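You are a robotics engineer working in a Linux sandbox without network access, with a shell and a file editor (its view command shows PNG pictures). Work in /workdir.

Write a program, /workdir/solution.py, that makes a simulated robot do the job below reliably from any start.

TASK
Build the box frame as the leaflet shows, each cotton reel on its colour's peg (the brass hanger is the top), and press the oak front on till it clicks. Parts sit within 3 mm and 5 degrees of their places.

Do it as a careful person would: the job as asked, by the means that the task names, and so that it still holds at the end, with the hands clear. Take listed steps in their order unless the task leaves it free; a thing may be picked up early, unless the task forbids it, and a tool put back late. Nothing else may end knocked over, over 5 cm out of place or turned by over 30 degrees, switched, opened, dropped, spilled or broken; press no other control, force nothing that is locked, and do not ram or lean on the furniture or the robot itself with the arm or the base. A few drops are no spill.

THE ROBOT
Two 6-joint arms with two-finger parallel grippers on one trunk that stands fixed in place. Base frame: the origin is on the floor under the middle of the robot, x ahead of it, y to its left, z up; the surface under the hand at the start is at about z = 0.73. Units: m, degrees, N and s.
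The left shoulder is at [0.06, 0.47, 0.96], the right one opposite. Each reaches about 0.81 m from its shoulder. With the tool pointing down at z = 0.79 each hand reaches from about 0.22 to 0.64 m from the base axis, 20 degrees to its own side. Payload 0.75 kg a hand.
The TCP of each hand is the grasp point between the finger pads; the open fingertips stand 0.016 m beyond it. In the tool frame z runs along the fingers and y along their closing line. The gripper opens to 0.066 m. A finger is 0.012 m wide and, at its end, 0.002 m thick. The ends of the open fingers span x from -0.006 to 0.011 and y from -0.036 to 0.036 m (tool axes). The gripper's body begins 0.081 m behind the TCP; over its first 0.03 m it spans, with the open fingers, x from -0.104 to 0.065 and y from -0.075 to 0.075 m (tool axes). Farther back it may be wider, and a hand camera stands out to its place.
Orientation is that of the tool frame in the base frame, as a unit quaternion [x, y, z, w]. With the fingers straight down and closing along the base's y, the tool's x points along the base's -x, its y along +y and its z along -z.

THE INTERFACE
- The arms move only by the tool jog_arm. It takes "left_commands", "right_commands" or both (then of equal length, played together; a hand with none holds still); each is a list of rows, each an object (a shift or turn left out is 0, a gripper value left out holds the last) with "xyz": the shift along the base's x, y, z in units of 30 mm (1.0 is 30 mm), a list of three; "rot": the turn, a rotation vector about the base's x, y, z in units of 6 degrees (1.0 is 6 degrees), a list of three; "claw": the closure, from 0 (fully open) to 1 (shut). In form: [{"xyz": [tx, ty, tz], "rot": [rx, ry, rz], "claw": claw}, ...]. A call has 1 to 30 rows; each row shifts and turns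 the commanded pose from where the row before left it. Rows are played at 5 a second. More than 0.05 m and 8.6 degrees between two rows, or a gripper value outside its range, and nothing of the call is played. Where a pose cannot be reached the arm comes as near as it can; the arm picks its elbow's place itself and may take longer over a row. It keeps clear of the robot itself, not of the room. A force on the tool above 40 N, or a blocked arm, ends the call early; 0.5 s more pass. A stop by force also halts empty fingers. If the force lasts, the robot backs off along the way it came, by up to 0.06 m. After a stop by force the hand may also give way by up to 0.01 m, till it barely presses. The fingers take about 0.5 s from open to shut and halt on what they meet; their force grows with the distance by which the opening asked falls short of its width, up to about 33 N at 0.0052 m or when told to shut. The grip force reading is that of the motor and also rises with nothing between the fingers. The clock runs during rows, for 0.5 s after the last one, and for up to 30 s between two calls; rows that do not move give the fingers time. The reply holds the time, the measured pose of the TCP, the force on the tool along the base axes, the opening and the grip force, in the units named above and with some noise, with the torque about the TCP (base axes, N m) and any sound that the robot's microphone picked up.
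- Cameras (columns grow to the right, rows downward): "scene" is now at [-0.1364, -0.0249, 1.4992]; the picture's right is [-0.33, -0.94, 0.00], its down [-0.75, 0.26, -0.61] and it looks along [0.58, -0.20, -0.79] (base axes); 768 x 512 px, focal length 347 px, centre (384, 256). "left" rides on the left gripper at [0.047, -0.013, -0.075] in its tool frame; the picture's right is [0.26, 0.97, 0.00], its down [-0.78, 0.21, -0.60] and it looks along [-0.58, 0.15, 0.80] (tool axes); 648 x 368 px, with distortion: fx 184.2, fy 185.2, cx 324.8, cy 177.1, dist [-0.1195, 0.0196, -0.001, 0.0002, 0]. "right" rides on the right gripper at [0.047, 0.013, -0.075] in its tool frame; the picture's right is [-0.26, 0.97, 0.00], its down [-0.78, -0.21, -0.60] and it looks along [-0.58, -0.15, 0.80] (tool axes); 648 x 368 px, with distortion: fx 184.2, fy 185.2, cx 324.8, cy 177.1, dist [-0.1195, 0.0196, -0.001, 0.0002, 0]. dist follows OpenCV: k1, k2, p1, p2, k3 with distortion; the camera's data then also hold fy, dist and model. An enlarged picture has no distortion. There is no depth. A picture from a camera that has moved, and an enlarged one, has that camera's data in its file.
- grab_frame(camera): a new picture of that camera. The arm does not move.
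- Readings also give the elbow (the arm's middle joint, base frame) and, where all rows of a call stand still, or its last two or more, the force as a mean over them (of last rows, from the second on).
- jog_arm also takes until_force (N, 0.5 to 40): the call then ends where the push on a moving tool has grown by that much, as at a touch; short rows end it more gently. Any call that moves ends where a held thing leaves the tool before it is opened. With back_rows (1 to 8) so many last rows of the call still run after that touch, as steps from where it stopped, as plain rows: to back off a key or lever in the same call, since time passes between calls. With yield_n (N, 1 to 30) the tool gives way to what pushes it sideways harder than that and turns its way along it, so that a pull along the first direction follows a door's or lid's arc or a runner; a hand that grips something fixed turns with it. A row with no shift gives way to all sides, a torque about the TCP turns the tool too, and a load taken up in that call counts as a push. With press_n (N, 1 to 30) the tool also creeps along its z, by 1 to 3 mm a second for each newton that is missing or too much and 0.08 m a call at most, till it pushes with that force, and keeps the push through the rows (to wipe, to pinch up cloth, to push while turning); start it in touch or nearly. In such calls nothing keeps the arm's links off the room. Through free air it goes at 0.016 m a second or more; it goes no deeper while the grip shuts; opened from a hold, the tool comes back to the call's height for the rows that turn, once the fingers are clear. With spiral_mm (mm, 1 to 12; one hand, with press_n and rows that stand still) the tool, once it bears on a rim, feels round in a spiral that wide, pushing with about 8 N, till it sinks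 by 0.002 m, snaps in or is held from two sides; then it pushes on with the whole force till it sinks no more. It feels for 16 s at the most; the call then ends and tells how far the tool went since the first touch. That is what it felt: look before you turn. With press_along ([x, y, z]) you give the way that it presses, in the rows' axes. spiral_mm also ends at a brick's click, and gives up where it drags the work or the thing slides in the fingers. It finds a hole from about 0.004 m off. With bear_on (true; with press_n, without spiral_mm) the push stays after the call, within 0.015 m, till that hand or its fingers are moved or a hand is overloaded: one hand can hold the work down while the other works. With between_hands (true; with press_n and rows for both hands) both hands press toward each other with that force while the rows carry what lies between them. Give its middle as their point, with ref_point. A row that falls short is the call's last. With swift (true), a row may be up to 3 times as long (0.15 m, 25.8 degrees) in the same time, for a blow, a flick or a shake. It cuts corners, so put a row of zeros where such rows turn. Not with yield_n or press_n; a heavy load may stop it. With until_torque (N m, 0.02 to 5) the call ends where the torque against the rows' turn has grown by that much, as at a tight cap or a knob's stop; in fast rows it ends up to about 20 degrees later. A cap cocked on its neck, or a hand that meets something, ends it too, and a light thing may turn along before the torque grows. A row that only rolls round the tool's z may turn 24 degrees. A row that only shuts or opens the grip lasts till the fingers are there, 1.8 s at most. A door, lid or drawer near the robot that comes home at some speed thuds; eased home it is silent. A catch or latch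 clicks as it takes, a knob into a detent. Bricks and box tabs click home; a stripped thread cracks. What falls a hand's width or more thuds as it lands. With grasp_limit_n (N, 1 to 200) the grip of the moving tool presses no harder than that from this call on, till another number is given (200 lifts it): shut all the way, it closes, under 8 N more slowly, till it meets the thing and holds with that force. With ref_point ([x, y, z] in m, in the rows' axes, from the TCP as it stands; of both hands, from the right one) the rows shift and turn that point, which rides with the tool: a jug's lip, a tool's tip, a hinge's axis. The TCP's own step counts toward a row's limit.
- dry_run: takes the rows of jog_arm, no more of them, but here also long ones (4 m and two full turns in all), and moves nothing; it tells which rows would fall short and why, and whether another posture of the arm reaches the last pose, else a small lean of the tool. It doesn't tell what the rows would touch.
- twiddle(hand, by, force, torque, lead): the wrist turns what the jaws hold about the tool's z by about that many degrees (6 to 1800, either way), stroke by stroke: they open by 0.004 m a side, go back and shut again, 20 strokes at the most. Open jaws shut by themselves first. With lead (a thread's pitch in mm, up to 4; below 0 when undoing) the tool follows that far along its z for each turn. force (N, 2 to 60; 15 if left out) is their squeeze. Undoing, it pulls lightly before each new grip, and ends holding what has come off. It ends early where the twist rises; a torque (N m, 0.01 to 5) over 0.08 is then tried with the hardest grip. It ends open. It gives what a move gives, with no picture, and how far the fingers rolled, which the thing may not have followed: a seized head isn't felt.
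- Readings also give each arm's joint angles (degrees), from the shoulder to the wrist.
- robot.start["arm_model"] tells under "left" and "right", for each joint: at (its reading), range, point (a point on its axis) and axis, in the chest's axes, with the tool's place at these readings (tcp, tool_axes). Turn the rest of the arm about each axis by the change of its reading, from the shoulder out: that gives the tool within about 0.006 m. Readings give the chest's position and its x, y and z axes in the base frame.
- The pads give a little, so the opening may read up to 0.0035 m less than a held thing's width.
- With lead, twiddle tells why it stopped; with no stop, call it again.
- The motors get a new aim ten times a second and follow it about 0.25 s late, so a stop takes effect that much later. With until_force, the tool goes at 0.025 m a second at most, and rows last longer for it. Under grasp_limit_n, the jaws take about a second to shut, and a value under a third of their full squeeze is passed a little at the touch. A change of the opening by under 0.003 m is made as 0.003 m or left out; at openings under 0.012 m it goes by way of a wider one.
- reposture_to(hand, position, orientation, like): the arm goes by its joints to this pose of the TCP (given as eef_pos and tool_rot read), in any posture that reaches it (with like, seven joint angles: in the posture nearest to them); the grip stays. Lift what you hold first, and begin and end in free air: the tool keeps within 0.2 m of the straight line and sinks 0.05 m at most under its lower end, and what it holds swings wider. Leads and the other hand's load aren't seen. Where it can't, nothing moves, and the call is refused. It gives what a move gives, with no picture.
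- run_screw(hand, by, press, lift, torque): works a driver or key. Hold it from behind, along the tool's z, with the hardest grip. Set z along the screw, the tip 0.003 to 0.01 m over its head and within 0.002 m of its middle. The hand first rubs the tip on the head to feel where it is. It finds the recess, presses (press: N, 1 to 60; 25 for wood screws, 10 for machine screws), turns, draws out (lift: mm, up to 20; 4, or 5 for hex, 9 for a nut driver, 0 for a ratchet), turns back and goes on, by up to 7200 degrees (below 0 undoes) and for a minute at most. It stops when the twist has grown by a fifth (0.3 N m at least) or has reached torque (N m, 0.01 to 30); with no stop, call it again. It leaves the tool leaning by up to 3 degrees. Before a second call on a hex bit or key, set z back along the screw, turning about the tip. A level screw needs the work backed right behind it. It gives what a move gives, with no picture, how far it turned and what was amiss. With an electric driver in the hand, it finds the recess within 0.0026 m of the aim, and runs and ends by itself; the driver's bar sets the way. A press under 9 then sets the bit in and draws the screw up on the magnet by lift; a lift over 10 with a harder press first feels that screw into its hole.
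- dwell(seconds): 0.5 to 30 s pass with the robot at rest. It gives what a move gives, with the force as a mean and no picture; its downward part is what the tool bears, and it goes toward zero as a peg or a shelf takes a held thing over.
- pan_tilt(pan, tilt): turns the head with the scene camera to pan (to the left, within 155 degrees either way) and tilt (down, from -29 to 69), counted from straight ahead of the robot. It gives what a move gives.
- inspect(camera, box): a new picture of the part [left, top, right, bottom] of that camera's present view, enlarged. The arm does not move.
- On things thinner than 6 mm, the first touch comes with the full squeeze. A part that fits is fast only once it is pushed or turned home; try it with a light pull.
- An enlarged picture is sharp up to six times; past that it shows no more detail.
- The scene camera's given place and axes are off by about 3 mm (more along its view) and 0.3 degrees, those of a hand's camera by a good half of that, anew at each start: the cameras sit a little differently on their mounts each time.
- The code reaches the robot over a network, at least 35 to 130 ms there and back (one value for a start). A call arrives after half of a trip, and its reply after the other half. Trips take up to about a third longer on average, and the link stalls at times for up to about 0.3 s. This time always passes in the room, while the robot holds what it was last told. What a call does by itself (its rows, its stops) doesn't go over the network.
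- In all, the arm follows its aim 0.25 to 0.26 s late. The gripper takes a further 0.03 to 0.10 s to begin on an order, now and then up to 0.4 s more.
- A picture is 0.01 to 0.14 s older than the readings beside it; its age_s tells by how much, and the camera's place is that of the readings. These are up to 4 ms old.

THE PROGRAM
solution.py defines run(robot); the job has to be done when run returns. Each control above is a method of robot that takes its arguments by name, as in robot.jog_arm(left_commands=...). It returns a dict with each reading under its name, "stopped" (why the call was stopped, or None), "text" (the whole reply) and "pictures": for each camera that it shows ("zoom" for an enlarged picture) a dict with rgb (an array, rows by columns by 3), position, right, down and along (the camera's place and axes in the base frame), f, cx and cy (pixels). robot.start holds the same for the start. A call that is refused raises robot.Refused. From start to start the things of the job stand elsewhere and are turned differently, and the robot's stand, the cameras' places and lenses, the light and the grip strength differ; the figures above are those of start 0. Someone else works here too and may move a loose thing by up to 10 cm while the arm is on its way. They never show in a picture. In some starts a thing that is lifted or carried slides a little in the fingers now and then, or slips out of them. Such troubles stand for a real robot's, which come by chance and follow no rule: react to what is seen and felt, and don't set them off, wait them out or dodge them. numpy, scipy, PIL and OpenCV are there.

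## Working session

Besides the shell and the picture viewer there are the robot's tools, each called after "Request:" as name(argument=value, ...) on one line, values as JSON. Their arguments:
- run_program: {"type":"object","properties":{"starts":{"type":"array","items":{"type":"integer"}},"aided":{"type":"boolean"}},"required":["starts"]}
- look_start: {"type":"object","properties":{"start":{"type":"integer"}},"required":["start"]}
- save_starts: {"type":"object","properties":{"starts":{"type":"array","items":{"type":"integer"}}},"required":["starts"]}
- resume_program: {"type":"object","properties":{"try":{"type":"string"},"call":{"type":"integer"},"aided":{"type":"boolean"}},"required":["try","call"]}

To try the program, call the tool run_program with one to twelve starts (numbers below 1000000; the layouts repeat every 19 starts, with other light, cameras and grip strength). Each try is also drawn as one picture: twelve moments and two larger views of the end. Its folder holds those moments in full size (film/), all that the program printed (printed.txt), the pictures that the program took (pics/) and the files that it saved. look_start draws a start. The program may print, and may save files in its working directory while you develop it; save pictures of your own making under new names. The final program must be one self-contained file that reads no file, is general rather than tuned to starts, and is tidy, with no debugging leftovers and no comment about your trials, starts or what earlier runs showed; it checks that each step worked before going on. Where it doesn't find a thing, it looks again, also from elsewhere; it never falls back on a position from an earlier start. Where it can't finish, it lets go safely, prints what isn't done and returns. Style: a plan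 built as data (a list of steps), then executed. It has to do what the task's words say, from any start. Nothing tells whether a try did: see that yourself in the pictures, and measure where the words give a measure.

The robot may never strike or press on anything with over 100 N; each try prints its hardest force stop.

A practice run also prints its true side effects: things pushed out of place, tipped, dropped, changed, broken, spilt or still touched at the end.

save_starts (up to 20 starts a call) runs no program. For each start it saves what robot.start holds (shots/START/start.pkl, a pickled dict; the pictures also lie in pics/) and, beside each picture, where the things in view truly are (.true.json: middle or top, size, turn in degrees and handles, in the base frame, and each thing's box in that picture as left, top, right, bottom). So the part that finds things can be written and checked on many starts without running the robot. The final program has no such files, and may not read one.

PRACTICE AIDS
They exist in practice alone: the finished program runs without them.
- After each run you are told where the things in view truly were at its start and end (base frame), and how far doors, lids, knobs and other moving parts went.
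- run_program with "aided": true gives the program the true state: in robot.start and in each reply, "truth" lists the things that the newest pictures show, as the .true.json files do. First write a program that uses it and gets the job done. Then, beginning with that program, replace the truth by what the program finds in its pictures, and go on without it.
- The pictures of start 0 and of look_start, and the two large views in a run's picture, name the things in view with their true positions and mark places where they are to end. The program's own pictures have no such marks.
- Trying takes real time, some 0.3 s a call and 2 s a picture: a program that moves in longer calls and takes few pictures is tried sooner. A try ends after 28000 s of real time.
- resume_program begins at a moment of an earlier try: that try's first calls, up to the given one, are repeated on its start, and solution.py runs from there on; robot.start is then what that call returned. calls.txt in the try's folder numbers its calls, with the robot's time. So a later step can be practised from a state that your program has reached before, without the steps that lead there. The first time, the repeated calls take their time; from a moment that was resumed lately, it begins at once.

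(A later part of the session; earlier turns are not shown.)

```bash
cd /workdir && ls runs/039_start126 && cat runs/039_start126/printed.txt && ls runs/039_start126/film && ls runs/039_start126/pics | wc -l && wc -l runs/039_start126/calls.txt && wc -l dev/*.py
```

```text
calls.txt
film
film.png
pics
printed.txt
solution.py
The box frame is built, and its front has clicked home.
00_0s.png
01_62s.png
02_111s.png
03_193s.png
04_320s.png
05_443s.png
06_686s.png
07_898s.png
08_1109s.png
09_1370s.png
10_1598s.png
11_1877s.png
780
987 runs/039_start126/calls.txt
   166 dev/a_geom.py
   126 dev/b_solids.py
     4 dev/build.py
    23 dev/bundle.py
   104 dev/c_shapes.py
   186 dev/d_vision.py
   144 dev/e_finder.py
     5 dev/ed.py
    86 dev/f_belief.py
   162 dev/g_robot.py
    88 dev/h_kinds.py
   221 dev/i_bench.py
   203 dev/j_planner.py
   294 dev/k_worker.py
   253 dev/l_builder.py
    44 dev/m_plan.py
    13 dev/mont.py
    87 dev/par.py
    17 dev/refit.py
    42 dev/sim.py
   102 dev/tools.py
    43 dev/x_base.py
    32 dev/x_base2.py
    27 dev/x_collect.py
    89 dev/x_dev.py
    15 dev/x_drop.py
    46 dev/x_f2.py
    29 dev/x_f3.py
    16 dev/x_f4.py
    43 dev/x_front.py
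    18 dev/x_inject.py
    14 dev/x_joint.py
    20 dev/x_main.py
     3 dev/x_survey.py
  2765 total
```

View /workdir/runs/039_start126/film.png

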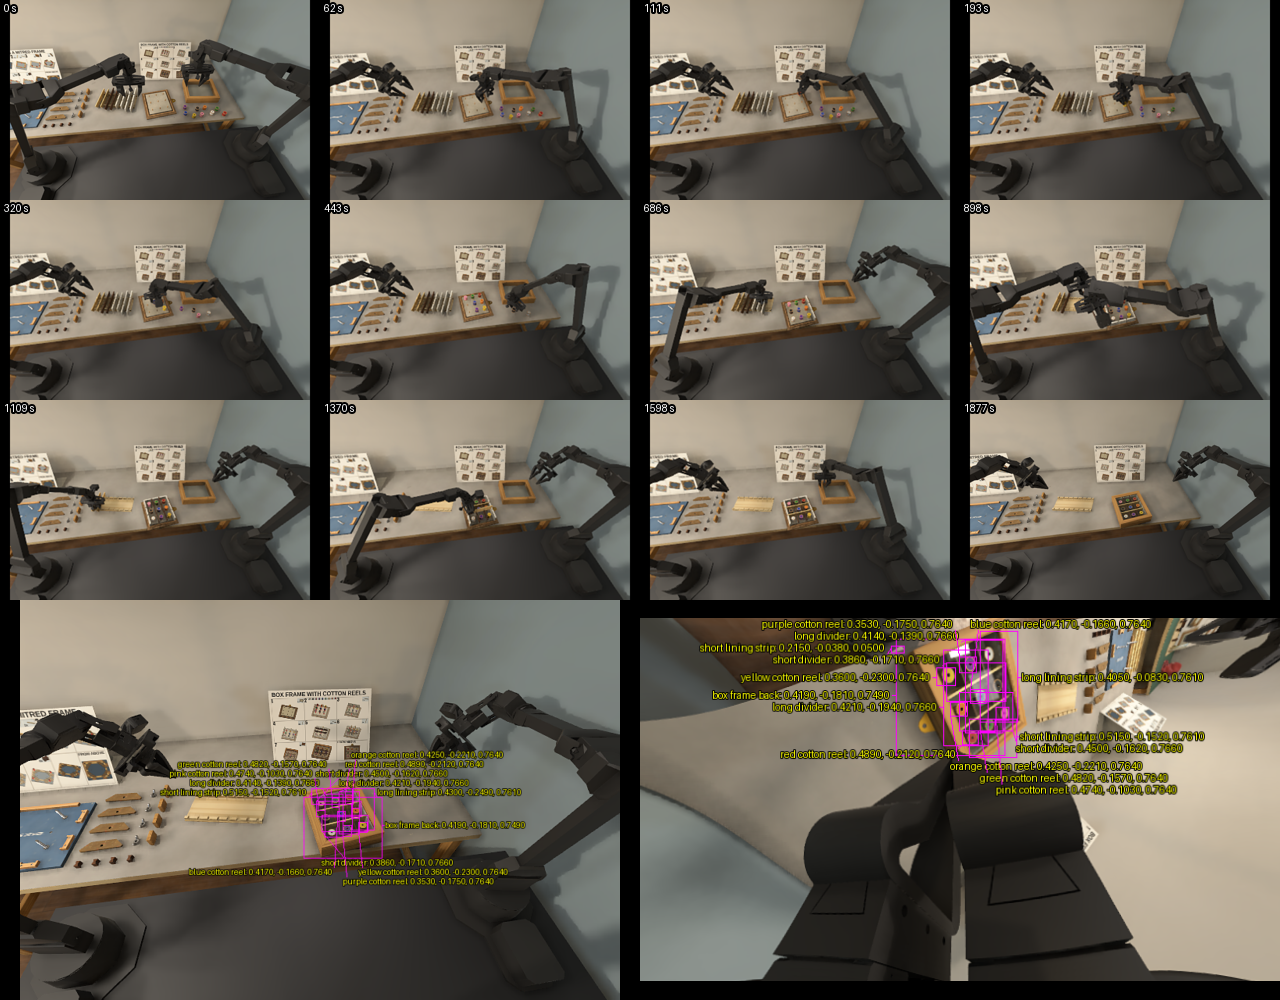

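```bash
cd /workdir && cat dev/k_worker.py dev/m_plan.py
```

```text
# ---------------------------------------------------------------- looking and handling

def pointing_down(point, heading=0.0, tilt=0.0):
    return pose(point, (0, 0, heading)) @ turn(x=tilt) @ turn(y=np.pi)


# An idle hand waits where its camera sees the work from the side.
REST = {"left": pointing_down((0.4, 0.3, 1.02), tilt=-38 * DEG),
        "right": pointing_down((0.4, -0.4, 1.02), tilt=38 * DEG)}


def misfit(thing, T):
    """How far the worst corner of a thing is from where a pose would have it; a reel's spin doesn't count."""
    corners = thing.kind.hull.corners * ([0, 0, 1] if thing.is_reel else 1)
    return norm(apply(thing.T, corners) - apply(T, corners)).max()


class Handler:
    """The skills that the steps of the job are made of."""

    def __init__(self, robot):
        self.bench = Bench(robot)
        self.planner = Planner(self.bench)

    def travel(self, arm, T, opening=None):
        end = arm.reach(T)
        start = arm.run_up(end)
        arm.follow([*self.planner.route(arm, start), *np.linspace(start, end, 3)], opening=opening)

    def is_resting(self, arm):
        return arm.is_at(REST[arm.side], 0.03)

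    def rest(self, *arms):
        for arm in arms:
            if not self.is_resting(arm):
                self.travel(arm, REST[arm.side])

    def view(self, camera, middle, width):
        for arm in self.bench.arms:
            arm.drift()
        close = norm(camera.T[:3, 3] - middle) < 0.33
        return View(camera.enlarge(HAND_VIEW) if close else camera.enlarge_at(middle, width), camera)

    def view_of(self, camera, *things):
        corners = np.vstack([apply(thing.T, thing.kind.hull.corners) for thing in things])
        middle = (corners.min(0) + corners.max(0)) / 2
        return self.view(camera, middle, 2 * norm(corners - middle).max() + 0.1)

    def look(self, camera, *things, fingers=False):
        """Take a picture and learn from it; tells for each thing whether it was seen about where it should be."""
        view = self.view_of(camera, *things)
        if fingers:
            self.bench.observe_fingers(camera.carrier, view)
        return [self.bench.observe(thing, view) for thing in things]

    def look_round(self, arm, *things):
        """The same with three pictures: from the head, the idle hand and the working one."""
        bench = self.bench
        views = [self.view_of(camera, *things) for camera in (bench.head, bench.other(arm).camera, arm.camera)]
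        return [bench.observe(thing, *views) for thing in things]

    def glance(self, point):
        """Make sure that none of the loose things around a point has been moved."""
        bench = self.bench
        view = self.view(bench.head, point, 0.65)
        for thing in bench.load(None):
            if thing.watched and clearance(point[None], [(thing.kind.hull, thing.T)], 0.2) < 0.16:
                if bench.observe(thing, view) is False:
                    raise Lost(thing)

    def outlooks(self):
        """Bring the hands to rest, then one of them over each part of the table in turn; yields its camera."""
        bench = self.bench
        self.rest(*bench.arms)
        for arm in bench.arms:
            if not bench.load(arm) and arm.width < 0.9 * FULL_OPENING:
                arm.grip(FULL_OPENING)
        yield bench.right.camera
        for arm, y in zip((bench.right, bench.right, bench.left), CHART_MIDDLES):
            self.rest(bench.other(arm))
            self.travel(arm, pointing_down((0.33, y, 1.06)) @ turn(y=10 * DEG))
            yield arm.camera

    def seek(self, things, hints=()):
        """Find things that stand on the table, or at one of the poses given as hints."""
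        for hand in self.outlooks():
            for camera in (self.bench.head, hand):
                charts = [self.bench.chart(camera, 0.47, y) for y in CHART_MIDDLES]
                for thing in things:
                    if not thing.known:
                        self.bench.find(thing, charts, hints)
                if all(thing.known for thing in things):
                    return
        raise Lost(next(thing for thing in things if not thing.known))

    def seek_fallen(self, thing, hints):
        """Find a small part that may lie any way, beginning where it was last."""
        bench = self.bench
        places = [thing.T[:2, 3]] + [(0.45, y) for y in sorted(CHART_MIDDLES, key=lambda y: abs(y - thing.T[1, 3]))]
        for _ in self.outlooks():
            for x, y in places:
                cameras = (bench.head, bench.left.camera, bench.right.camera)
                bench.find_fallen(thing, [bench.chart(camera, x, y, 0.7) for camera in cameras], hints)
                if thing.known:
                    return
        raise Lost(thing)

    def approach(self, arm, thing, g):
        """Bring the open fingers round a thing: from above, or along the fingers if the other hand holds it."""
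        bench = self.bench
        held = thing.carrier in bench.arms
        holder = [thing.carrier] if thing.carrier and not held else []

        def goal(distance):
            tool = thing.T @ g.tool
            return tool @ shift(*distance * (-UP if held else unit(tool[2, :3] * [1, 0, 1])))

        hand = apply(goal(0), hand_body(round((g.width + REACH_IN) / MM)).probes)
        cramped = not held and clearance(hand, self.planner.clutter(thing)) < 0.5 * MM
        self.travel(arm, goal(0.05), g.width + (SQUEEZE_IN if cramped else REACH_IN))
        if not held:
            self.glance(goal(0)[:3, 3])
        for within in (2 * MM, 1.2 * MM):
            seen = self.look(arm.camera, *holder, thing, fingers=True)
            if not seen[-1]:
                from_afar, = self.look(bench.head, thing)
                if not (held or from_afar or from_afar is None and seen[0]):
                    raise Lost(thing if seen[0] else [*holder, thing][0])
            arm.settle(goal(0.025), within)
        for distance in [0] if held else [12 * MM, 0]:
            arm.slide(goal(distance), 0.006)
            if not held and arm.T[2, 3] > goal(distance + 5 * MM)[2, 3]:
                raise Crowded(thing)
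        if not arm.is_at(goal(0), 1.5 * MM) or arm.T[2, 3] > goal(1.5 * MM)[2, 3]:
            arm.slide(goal(0), 0.003)

    def seize(self, arm, thing, g):
        self.approach(arm, thing, g)
        arm.grip(0)
        if not max(g.width - 4.5 * MM, EMPTY) < arm.width < g.width + 3 * MM:
            raise Trouble(f"the fingers missed the {thing.name}") if thing.carrier in self.bench.arms else Lost(thing)

    def take(self, arm, thing, g):
        """Seize a thing. It then rides in this hand, centred and squared by the fingers."""
        self.seize(arm, thing, g)
        thing.pass_to(arm)
        local = thing.local
        if thing.is_reel and abs(g.tool[2, 1]) < 0.5:
            across = unit(np.cross(local[:3, 2], np.cross([0, 1, 0], local[:3, 2])))
        else:
            across = local[:3, :3] @ g.tool[:3, 1]
        tip = shift(*FINGERTIP - 6 * MM * UP)
        local = tip @ pose(turn=np.cross(across, [0, 1, 0])) @ inv(tip) @ local
        thing.local = shift(y=-local[1, 3]) @ local
        axes = self.bench.grip_axes(thing)
        rows = np.zeros((6, len(self.bench.belief.spread)))
        rows[:, thing.slot] = axes @ np.diag([1, 0, 1, 0, 1, 0]) @ np.linalg.inv(axes)
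        self.bench.belief.recast(thing.slot, rows, axes @ loose((0.7, 0.25, 0.7), (1.5, 1.0, 0.3)))

    def hand_over(self, thing, T, hold):
        giver = thing.carrier
        self.rest(hold.arm)
        self.travel(giver, T @ inv(thing.local))
        self.look_round(giver, thing)
        if misfit(thing, T) > 12 * MM:
            giver.slide(T @ inv(thing.local))
            self.look_round(giver, thing)
        self.take(hold.arm, thing, hold.grasp)
        giver.grip(giver.width + 20 * MM)
        giver.slide(giver.T @ shift(z=-0.05))
        self.rest(giver)

    def fetch(self, thing, goals):
        """Get a thing into a hand that can bring it to one of the goals; returns which goal that is."""
        first, meeting, last = self.planner.transfer(thing, goals)
        if thing.carrier is not first.arm:
            self.rest(self.bench.other(first.arm))
            self.take(first.arm, thing, first.grasp)
            first.arm.slide(shift(z=0.055) @ first.arm.T, 0.007)
        if meeting is not None:
            self.hand_over(thing, meeting, last)
        return last.choice

    def lower(self, arm, goal):
        """Go straight down to a pose in short steps. Returns the height that is left when something stops it."""
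        lag = 0
        while True:
            gap = arm.T[2, 3] - goal[2, 3]
            if gap < -0.5 * MM or lag > (2 * MM if gap < 0.8 * MM else 7 * MM):
                return gap
            step = min(9 * MM - lag, gap + 3 * MM)
            arm.slide(shift(z=-step) @ arm.T, 3 * MM)
            lag = max(0, lag + step - (gap - arm.T[2, 3] + goal[2, 3]) - 0.3 * MM)

    def let_go(self, arm, thing):
        """Open as wide as there is room for, and rise."""
        scene = self.planner.obstacles(thing)

        def room(spare):
            hand = hand_body(round((arm.width + spare) / MM))
            return min(spare / 2, clearance(apply(arm.T, hand.probes), scene) + MM)

        thing.pass_to(None)
        arm.grip(max(arm.width + max(np.arange(6, 21, 2) * MM, key=room), 12.5 * MM))
        arm.slide(shift(z=0.06) @ arm.T, 0.007)

    def set_down(self, thing):
        """Put a thing on a free spot of the table, upright if the hands can do that."""
        for rest in [thing.kind.rests[0], *thing.kind.makeshifts]:
            spots = self.planner.spots(thing, rest)
            with contextlib.suppress(Awkward):
                spot = spots[self.fetch(thing, spots)]
                break
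        else:
            raise Trouble(f"the {thing.name} can be put nowhere")
        arm = thing.carrier
        self.travel(arm, shift(z=0.04) @ spot @ inv(thing.local))
        self.look_round(arm, thing)
        arm.slide(shift(z=0.015) @ spot @ inv(thing.local))
        self.lower(arm, spot @ inv(thing.local))
        self.let_go(arm, thing)

    def empty_hands(self, *but):
        for arm in self.bench.arms:
            for thing in self.bench.load(arm):
                if thing not in but:
                    self.set_down(thing)

    def insert(self, thing, seat, entry):
        """Put a held thing into its seat on the back; entry is the height over the seat where it first fits in."""
        back, arm = self.bench.back, thing.carrier

        def goal(height):
            return back.T @ shift(z=height) @ seat @ inv(thing.local)

        self.travel(arm, goal(max(entry + 0.02, 0.045)))
        if not self.look_round(arm, back, thing)[0]:
            raise Lost(back)
        for _ in range(4):
            arm.settle(goal(entry + 5 * MM), 2 * MM)
            self.look_round(arm, back, thing)
            arm.settle(goal(entry + 4 * MM))
            left = self.lower(arm, goal(0))
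            back.blur(flat(1, 0.4, back.T))
            if left < 4 * MM:
                return self.let_go(arm, thing)
            arm.slide(shift(z=0.02) @ arm.T, 0.007)
            thing.blur(self.bench.doubt(thing) / 3)
        raise Awkward(f"the {thing.name} does not go in")

    def confirm(self, arm, thing, seat):
        """See that a thing sits in its seat; from then on it counts as a part of the back."""
        back = self.bench.back
        thing.put(seat, loose(0.6, 0.5), back)
        thing.pass_to(None)
        if not self.look_round(arm, back, thing)[1]:
            raise Lost(thing)
        sunk = min(0, (thing.T - back.T @ seat)[2, 3])
        if misfit(thing, shift(z=sunk) @ back.T @ seat) > 4 * MM:
            raise Trouble(f"the {thing.name} sits badly")
        thing.put(seat, loose(0.4, 0.3), back)

    def tow(self, thing, hold, path, *landmarks):
        """Lead a seized thing, which still bears on what is under it, along a path and see where it has got to."""
        arm, tip = hold.arm, shift(*FINGERTIP)
        meant = hold.grasp.tool @ tip
        grip = nudged(meant, step_between(meant, inv(thing.T) @ arm.T @ tip) * [1, 1, 0, 0, 0, 1]) @ inv(tip)
        try:
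            arm.follow([arm.reach(T @ grip) for T in path], 0.008)
        finally:
            lag, T = min((((arm.T - T @ grip)[:3, 3], T) for T in [thing.T, *path]), key=lambda item: norm(item[0]))
            thing.local = shift(*lag[:2]) @ T
            thing.blur(self.bench.doubt(thing) * 0.6)
        for camera in (self.bench.head, self.bench.other(arm).camera):
            self.look(camera, *landmarks, thing)

    def shove(self, thing, goals, grasps, within=10 * MM):
        """Slide a thing over the table to one of the goals."""
        for _ in range(4):
            if min(misfit(thing, goal) for goal in goals) < within:
                return
            hold, path = self.planner.haul(thing, goals, grasps)
            self.rest(self.bench.other(hold.arm))
            self.seize(hold.arm, thing, hold.grasp)
            for first in range(1, len(path), 4):
                self.tow(thing, hold, path[first:first + 4])
            if misfit(thing, path[-1]) > 0.4 * within:
                self.tow(thing, hold, path[-1:])
            self.let_go(hold.arm, thing)
            if not self.look(self.bench.head, thing)[0]:
                raise Lost(thing)
        raise Trouble(f"the {thing.name} does not slide where it should")


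# ---------------------------------------------------------------- the plan, as the leaflet has it

Step = namedtuple("Step", "action name kind seat entry", defaults=(None, None, None))


def seat_at(x, y, z, heading=0):
    """A place in the back's frame (mm, degrees)."""
    return pose(np.array([x, y, z]) * MM, (0, 0, heading * DEG))


PLAN = [
    Step(Builder.survey, "table"),
    Step(Builder.gauge, "arms"),
    *[Step(Builder.fit, f"{colour} reel", reel_kind(colour), seat_at(x, y, 34), 18 * MM)
      for colour, (x, y) in zip(REEL_COLOURS, PEGS)],
    Step(Builder.pull_in, "back"),
    Step(Builder.fit, "top lining", LONG_LINING, seat_at(0, 84, 31), 10 * MM),
    Step(Builder.fit, "bottom lining", LONG_LINING, seat_at(0, -84, 31), 10 * MM),
    Step(Builder.fit, "left lining", SHORT_LINING, seat_at(-99, 0, 31, 90), 42 * MM),
    Step(Builder.fit, "right lining", SHORT_LINING, seat_at(99, 0, 31, 90), 42 * MM),
    Step(Builder.fit, "upper long divider", LONG_DIVIDER, seat_at(0, 27.5, 36), 32 * MM),
    Step(Builder.fit, "lower long divider", LONG_DIVIDER, seat_at(0, -27.5, 36), 32 * MM),
    Step(Builder.fit, "left short divider", SHORT_DIVIDER, seat_at(-32.5, 0, 36, 90), 32 * MM),
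    Step(Builder.fit, "right short divider", SHORT_DIVIDER, seat_at(32.5, 0, 36, 90), 32 * MM),
    Step(Builder.line_up, "oak front", FRONT),
    Step(Builder.draw_on, "oak front"),
    Step(Builder.press, "oak front"),
    Step(Builder.check, "oak front", seat=seat_at(0, 0, 10)),
]


def run(robot):
    builder = Builder(robot, PLAN)
    for done, step in enumerate(PLAN):
        try:
            builder.carry_out(step)
        except builder.troubles as trouble:
            builder.give_up()
            undone = [f"{step.action.__name__.replace('_', ' ')} the {step.name}" for step in PLAN[done:]]
            print(f"Stopped: {trouble}. Not done: {', '.join(undone)}.")
            return
    print("The box frame is built, and its front has clicked home.")
```

```bash
cd /workdir && cat dev/l_builder.py dev/h_kinds.py
```

```text
# ---------------------------------------------------------------- the steps of the job

BOARD_TOP, STRIP_TOP, DRAW_HEIGHT = 10 * MM, 53 * MM, 63 * MM
COVERING_PLACES = [(x, y) for y in (-0.165, -0.18, -0.145, -0.2, -0.12, -0.22) for x in (0.42, 0.4, 0.38)]
RIM_SPOTS = [(110, y) for y in (-95, -48, 0, 48)] + [(x, 95) for x in (110, 55, 0, -55)]
ATTEMPTS = 8


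class Ramp:
    """The poses of the front while it is drawn onto the box from the right, its leading edge raised.

    Its rim gives the fingers too little hold to carry it level, so its trailing edge stays down.
    """

    def __init__(self, back):
        self.axes = max(headings(90), key=lambda A: (back.T @ A)[1, 0])
        self.length = 2 * np.abs(self.axes[:3, 0]) @ FRONT.body.high

    def at(self, way, height):
        """In the back's frame, with this way still to go and the leading edge at this height."""
        rise = np.clip(BOARD_TOP - way * height / self.length, 0, min(BOARD_TOP, height))
        slope = np.arcsin((height - rise) / self.length)
        trailing = pose((-self.length / 2 - way, 0, rise), (0, -slope, 0))
        return self.axes @ trailing @ shift(self.length / 2) @ inv(self.axes)

    def progress(self, T):
        """The way and the height of a pose in the back's frame."""
        trailing, leading = apply(inv(self.axes) @ T @ self.axes, [[-self.length / 2, 0, 0], [self.length / 2, 0, 0]])
        return -self.length / 2 - trailing[0], leading[2]

    def rests(self):
        """How the front may come to lie if it is let go on its way."""
        return [self.at(way, height) for way in np.arange(0, self.length, 8 * MM) for height in (14 * MM, STRIP_TOP)
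                if height == STRIP_TOP or not 10 * MM < way < self.length - 25 * MM]


class Builder(Handler):
    def __init__(self, robot, plan):
        super().__init__(robot)
        self.troubles = (Trouble, robot.Refused)
        self.seats = {self.bench.add(step.name, step.kind): step.seat for step in plan if step.kind}
        self.parts = list(self.seats)

    def carry_out(self, step):
        """Do a step; after a mishap, put things right and take it up again."""
        trouble = None
        for _ in range(ATTEMPTS):
            try:
                if trouble:
                    self.recover(trouble)
                step.action(self, self.bench.named(step.name), step)
                break
            except self.troubles as error:
                trouble = error
        else:
            raise trouble
        for thing in [self.bench.back, self.bench.rack, *self.parts]:
            thing.watched = True

    def free_hands(self):
        """Note what has slipped out of the hands, and take them off the work."""
        bench = self.bench
        for arm in sorted(bench.arms, key=lambda arm: len(bench.load(arm))):
            for thing in bench.load(arm):
                arm.grip(0)
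                if arm.width < EMPTY:
                    thing.pass_to(None)
                    thing.known = False
            if not self.is_resting(arm):
                if not bench.load(arm):
                    arm.grip(arm.width + 10 * MM)
                low = arm.T[2, 3] < TABLE + 0.14 or bench.load(arm)
                clear = shift(z=0.06) @ arm.T if low else arm.T @ shift(z=-0.05)
                if arm.posture_for(clear, 0) is not None:
                    arm.slide(clear, 0.007)
                self.rest(arm)

    def make_room(self, thing):
        """Take away a small loose part that a thing has come to lie against."""
        points = apply(thing.T, thing.kind.hull.probes)
        for part in self.parts:
            movable = part is not thing and part.kind is not FRONT and part.carrier is not self.bench.back
            if movable and clearance(points, [(part.kind.hull, part.T)]) < 10 * MM:
                return self.set_down(part)

    def recover(self, trouble):
        bench = self.bench
        self.free_hands()
        if isinstance(trouble, Crowded):
            self.make_room(trouble.thing)
        if isinstance(trouble, Lost):
            trouble.thing.known = trouble.thing.watched = False
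        for thing in [bench.back, bench.rack, *self.parts]:
            if thing.known or not thing.placed:
                continue
            if thing.kind is FRONT:
                self.seek([thing], [thing.T] + [bench.back.T @ T for T in Ramp(bench.back).rests()])
            elif thing in self.parts:
                self.seek_fallen(thing, [bench.back.T @ self.seats[thing]])
            else:
                self.seek([thing], [thing.T])

    def give_up(self):
        """Put down whatever is held, and take the hands away."""
        for _ in range(3):
            with contextlib.suppress(*self.troubles):
                self.free_hands()
                self.empty_hands()
                return self.rest(*self.bench.arms)

    def survey(self, *_):
        bench = self.bench
        self.rest(*bench.arms)
        bench.aim_head()
        bench.find_wall(bench.chart(bench.head, 0.47, CHART_MIDDLES[0]))
        strips = [part for part in self.parts if any(part.kind is kind for kind in STRIPS)]
        play = loose((2, 0.4, 0.2), (0.5, 0.1, 0.3))
        for strip, y in zip(strips, RACK_SLOTS):
            strip.put(shift(0, y * MM, 6 * MM + strip.kind.body.high[2]), play, bench.rack)
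        self.seek([bench.back, bench.rack, *self.parts[::-1]])
        bench.brink = min(part.T[0, 3] for part in self.parts if part.is_reel)
        self.rest(*bench.arms)
        bench.find(bench.leaflet, [bench.chart(bench.head, 0.75, y, 1.3) for y in CHART_MIDDLES])

    def gauge(self, *_):
        """Learn each arm's errors by looking at a big thing from a few sides."""
        bench = self.bench
        for arm, thing in ((bench.left, bench.rack), (bench.right, bench.back)):
            self.rest(bench.other(arm))
            toward = (thing.T[:3, 3] - SHOULDER[arm.side]) * [1, 1, 0]
            point = thing.T[:3, 3] - unit(toward) * max(0.04, norm(toward) - 0.5) + 0.15 * UP
            for turned in (0, -60, 60):
                self.travel(arm, pointing_down(point, np.arctan2(toward[1], toward[0]) + turned * DEG))
                if self.look(bench.head, thing) == [False]:
                    raise Lost(thing)
                self.look(arm.camera, thing, fingers=True)

    def fit(self, thing, step):
        seats = [step.seat @ twin for twin in thing.kind.twins]
        self.empty_hands(thing)
        try:
            seat = seats[self.fetch(thing, [self.bench.back.T @ seat for seat in seats])]
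            arm = thing.carrier
            self.insert(thing, seat, step.entry)
        except Awkward:
            self.set_down(thing)
            raise Lost(thing) from None
        self.confirm(arm, thing, seat)

    def handles(self, *names):
        """Grasps of the back by parts that are seated on it."""
        return [g._replace(tool=part.local @ g.tool) for part in map(self.bench.named, names)
                for g in part.kind.grasps if g.cost < 1]

    def pull_in(self, back, _):
        """If there is room, slide the back by its middle reel to where both hands reach all over it."""
        x, y = back.T[:2, 3]
        if x > 0.44 or not -0.2 < y < 0:
            goals = [on_table(0.41, np.clip(y, -0.16, -0.04) + aside, yaw_of(back.T))
                     for aside in np.linspace(-0.06, 0.06, 7)]
            with contextlib.suppress(Awkward):
                self.shove(back, goals, self.handles("blue reel"), 0.025)

    def line_up(self, front, _):
        """Slide the front and the box until they lie side by side where the right hand works best."""
        back = self.bench.back
        ramp, scene = Ramp(back), self.planner.clutter(back, *self.parts)
        beside = ramp.at(ramp.length + 0.045, 0)
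        both = np.vstack([BACK.hull.probes, apply(beside, FRONT.hull.probes)])
        place = max((on_table(x, y, yaw_of(back.T)) for x, y in COVERING_PLACES),
                    key=lambda T: clearance(apply(T, both), scene, 0.015))
        moves = [(front, [place @ beside @ twin for twin in FRONT.twins], FRONT.grasps),
                 (back, [place], self.handles("left short divider", "right short divider"))]
        for move in moves if back.T[1, 3] > place[1, 3] else moves[::-1]:
            self.shove(*move)

    def draw_on(self, front, _):
        """Draw the front over the box in short strokes, since it creeps out of the fingers, and lower it."""
        back, arm = self.bench.back, self.bench.right
        ramp, self.bench.clicked = Ramp(back), False
        self.rest(self.bench.left)
        if front.T[:3, 0] @ back.T[:3, 0] < 0:
            front.put(front.T @ turn(z=np.pi), self.bench.doubt(front))
        handles = [g for g in FRONT.grasps if g.tool[:3, 3] @ ramp.axes[:3, 0] > 0.07]

        def tow(*stops):
            self.tow(front, hold, between(*[back.T @ ramp.at(*stop) for stop in stops]), back)

        for _ in range(8):
            for thing, seen in zip((back, front), self.look_round(arm, back, front)):
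                if not seen:
                    raise Lost(thing)
            way, height = ramp.progress(inv(back.T) @ front.T)
            if misfit(front, back.T @ shift(z=BOARD_TOP + 2.5 * MM)) < 4.5 * MM:
                return
            stops = ((way, DRAW_HEIGHT), (0, DRAW_HEIGHT), (0, BOARD_TOP))
            hold = self.planner.escort(arm, front, [back.T @ ramp.at(*stop) for stop in stops], handles)
            if not hold.grasp:
                raise Trouble(f"the hand cannot draw the {front.name} all the way")
            self.seize(arm, front, hold.grasp)
            if way > ramp.length + 0.036:
                way = ramp.length + 0.033
                tow((way, 0))
            tow((way, max(height, 0)), (way, DRAW_HEIGHT))
            end = max(way - 0.09, 0.065) if way > 0.08 else -2 * MM
            if end < 0 and misfit(front, back.T @ ramp.at(way, DRAW_HEIGHT)) > 1.5 * MM:
                tow((way - 4 * MM, DRAW_HEIGHT))
            tow(((way + end) / 2, DRAW_HEIGHT))
            tow((end, DRAW_HEIGHT))
            for height in [STRIP_TOP] if end > 0 else [40 * MM, 25 * MM, BOARD_TOP]:
                tow((max(end, -MM), height))
            self.let_go(arm, front)
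        raise Trouble(f"the {front.name} does not drop over the rim of the back")

    def press(self, front, _):
        """Press on opposite spots of the oak rim with both hands, harder and harder, till it clicks."""
        bench = self.bench

        def hold(arm, x, y):
            tips = [grasp((x, y, 54), heading, lean, 0, (lean / 12) ** 2)
                    for heading in range(0, 360, 15) for lean in range(-40, 41, 8)]
            return [*self.planner.holds(arm, front, [front.T], 0, tips), Hold(np.inf, arm, tips[0], 0)][0]

        holds = min(([hold(arm, x, y), hold(bench.other(arm), -x, -y)] for x, y in RIM_SPOTS for arm in bench.arms),
                    key=lambda pair: sum(h.cost + h.grasp.cost for h in pair))
        if max(h.cost for h in holds) == np.inf:
            raise Trouble(f"the hands cannot both reach the {front.name}")
        goals = {}
        for _, arm, g, _ in sorted(holds, key=lambda h: h.arm is bench.left):
            self.travel(arm, shift(z=0.03) @ front.T @ g.tool, 0)
            for height in (12 * MM, 4 * MM):
                self.look(arm.camera, front)
                arm.settle(shift(z=height) @ front.T @ g.tool, 1.5 * MM)
            goals[arm] = front.T @ g.tool
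        unloaded = {arm: (arm.aim, arm.push) for arm in bench.arms}
        for _ in range(30):
            arm = min(bench.arms, key=lambda arm: arm.push - unloaded[arm][1])
            if bench.clicked or arm.push - unloaded[arm][1] > 20:
                break
            arm.slide(shift(z=arm.T[2, 3] - goals[arm][2, 3] - 3 * MM) @ goals[arm], 2 * MM)
        for arm in bench.arms:
            arm.send(np.linspace(arm.aim, unloaded[arm][0], 5))
        for arm in bench.arms:
            arm.slide(shift(z=0.05) @ arm.T)
        if not bench.clicked:
            self.draw_on(front, None)
            raise Trouble(f"the {front.name} does not click")

    def check(self, front, step):
        self.rest(*self.bench.arms)
        self.confirm(self.bench.right, front, step.seat)


# ---------------------------------------------------------------- kinds of things, and ways to hold them

Grasp = namedtuple("Grasp", "tool width cost")       # tool: the tool's pose in the thing's frame

# mark: the material that it is known by; rests: the ways that it stands on the table; twins: turns that leave it
# the same; makeshifts: other ways to set it down; pattern: what to seek, if that is not the body
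Kind = namedtuple("Kind", "body hull mark rests twins grasps makeshifts pattern", defaults=([np.eye(4)], [], [], None))
FINGERTIP = np.array([2.9, 0, 16]) * MM


def grasp(point, heading, lean, width, cost, beyond=0):
    """From above, with the fingertips at a point or so far beyond it (mm), leaning about the closing line (degrees)."""
    tool = pose(np.array(point) * MM, (0, 0, heading * DEG)) @ turn(y=np.pi - lean * DEG)
    return Grasp(tool @ shift(*beyond * MM * UP - FINGERTIP), width * MM, cost + (lean / 35) ** 2)


def rolled(grasps, *angles):
    return [g._replace(tool=turn(x=angle * DEG) @ g.tool) for angle in angles for g in grasps]


def headings(step, stop=360, start=0, z=0.0):
    return [pose((0, 0, z), (0, 0, angle * DEG)) for angle in range(start, stop, step)]


def tipped(height, angle):
    """The pose of a thing's centre at this height (mm) over the table."""
    return pose((0, 0, TABLE + height * MM), (angle * DEG, 0, 0))


def outline(body):
    return Body([(block(*np.column_stack([body.low, body.high]).ravel()), "table")], 10 * MM)


def reel_kind(colour):
    """A reel is held by its sides, a lying one also by its ends. Set down on its edge, it rights itself."""
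    sides = [grasp((0, 0, 2), heading, lean, 25, 0, 5) for heading in range(0, 360, 15) for lean in range(-88, 89, 8)]
    ends = rolled([grasp((x, 0, 0), 0, 0, 28, 3 + abs(x) / 3, 3) for x in (-7, 0, 7)], 90, -90)
    ends = [g._replace(tool=heading @ g.tool) for g in ends for heading in headings(15)]
    hull = Body(millimetres([(lathe([(13, -14), (13, 14)], count=10), colour)]), 15 * MM)
    twins = [heading @ turn(x=flip) for flip in (0, np.pi) for heading in headings(15)]
    return Kind(Body(reel_shape(colour)), hull, colour, [tipped(14, 0)], twins, rolled(sides, 0, 180) + ends,
                [tipped(18, 25), tipped(13, 90)])


def strip_kind(shape):
    """A standing strip is held by its faces, a lying one by its edges."""
    body = Body(shape)
    end, half, top = body.high / MM
    ways = [(x, heading, lean) for x in np.arange(-6, 7) * 15 if abs(x) < end - 11 and abs(x) != 30
            for heading in (0, 180) for lean in range(-50, 51, 10)]
    faces = [grasp((x, 0, top - depth), heading, lean, 2 * half, (x / 55) ** 2 + (18 - depth) / 8)
             for x, heading, lean in ways for depth in (12, 18)]
    edges = [grasp((x, 0, abs(lean) / 11 - half + z), heading, lean, 2 * top, (x / 45) ** 2 + z / 2)
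             for x, heading, lean in ways if abs(x) < end - 18 and abs(lean) < 45 for z in (1, -3)]
    return Kind(body, outline(body), shape[0][1], headings(5, 180, z=TABLE + top * MM), headings(180),
                rolled(faces, 0, 180) + rolled(edges, 90, -90), [tipped(half, 90)])


def plain_kind(shape, mark, rests):
    body = Body(shape)
    return Kind(body, outline(body), mark, rests)


def rim_grasps(half_x, half_y, z, width):
    """Across the middle of each side of a frame."""
    return [grasp((x * half_x, y * half_y, z), heading + 90 * x, lean, width, 2 * (lean / 20) ** 2)
            for x, y in ((0, -1), (0, 1), (-1, 0), (1, 0)) for heading in (0, 180) for lean in range(-40, 41, 10)]


SLANTS = [heading @ turn(x=tilt * DEG) for tilt, step in ((0, 360), (45, 60), (70, 45), (90, 40))
          for heading in headings(step)]
LONG_LINING, SHORT_LINING = strip_kind(lining_shape(103, 32.5)), strip_kind(lining_shape(79.5, 27.5))
LONG_DIVIDER, SHORT_DIVIDER = strip_kind(long_divider_shape()), strip_kind(short_divider_shape())
STRIPS = (LONG_LINING, SHORT_LINING, LONG_DIVIDER, SHORT_DIVIDER)
FRONT = plain_kind(front_shape(), "oak", headings(8, 180, z=TABLE))._replace(
    twins=headings(180), grasps=rim_grasps(110, 95, 46.5, 24),
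    hull=Body(millimetres([(points, "oak") for points in [block(-98, 98, -83, 83, 44, 46)]
                           + moulding(122, 107, [(0, 0), (0, 54), (-24, 54), (-24, 0)])]), 10 * MM))
BACK = plain_kind(back_shape(), "brass", headings(8, z=TABLE))._replace(
    hull=blocks_body("board", (-122, 122, -107, 107, 0, 10), (-108, 108, -93, 93, 10, 20), (-20, 20, 107, 136, 0, 4),
                     *[(x - 3, x + 3, y - 3, y + 3, 20, 38) for x, y in PEGS]))
RACK = plain_kind(rack_shape(), "rack", headings(6, z=TABLE))._replace(
    hull=blocks_body("rack", (-65, 65, -142, 141, 0, 6), (-61, -49, -142, 141, 6, 15.5), (49, 61, -142, 141, 6, 15.5)))
EASEL = [(x, y, z) for x, z in ((0, 0), (150, 260), (190, 0)) for y in (-210, 210)]
LEAFLET = Kind(Body(leaflet_shape()[:1], 8 * MM), Body(millimetres([(EASEL, "paper")]), 9), "paper",
               headings(5, 46, -45, TABLE), pattern=Body(leaflet_shape(), 9))
```

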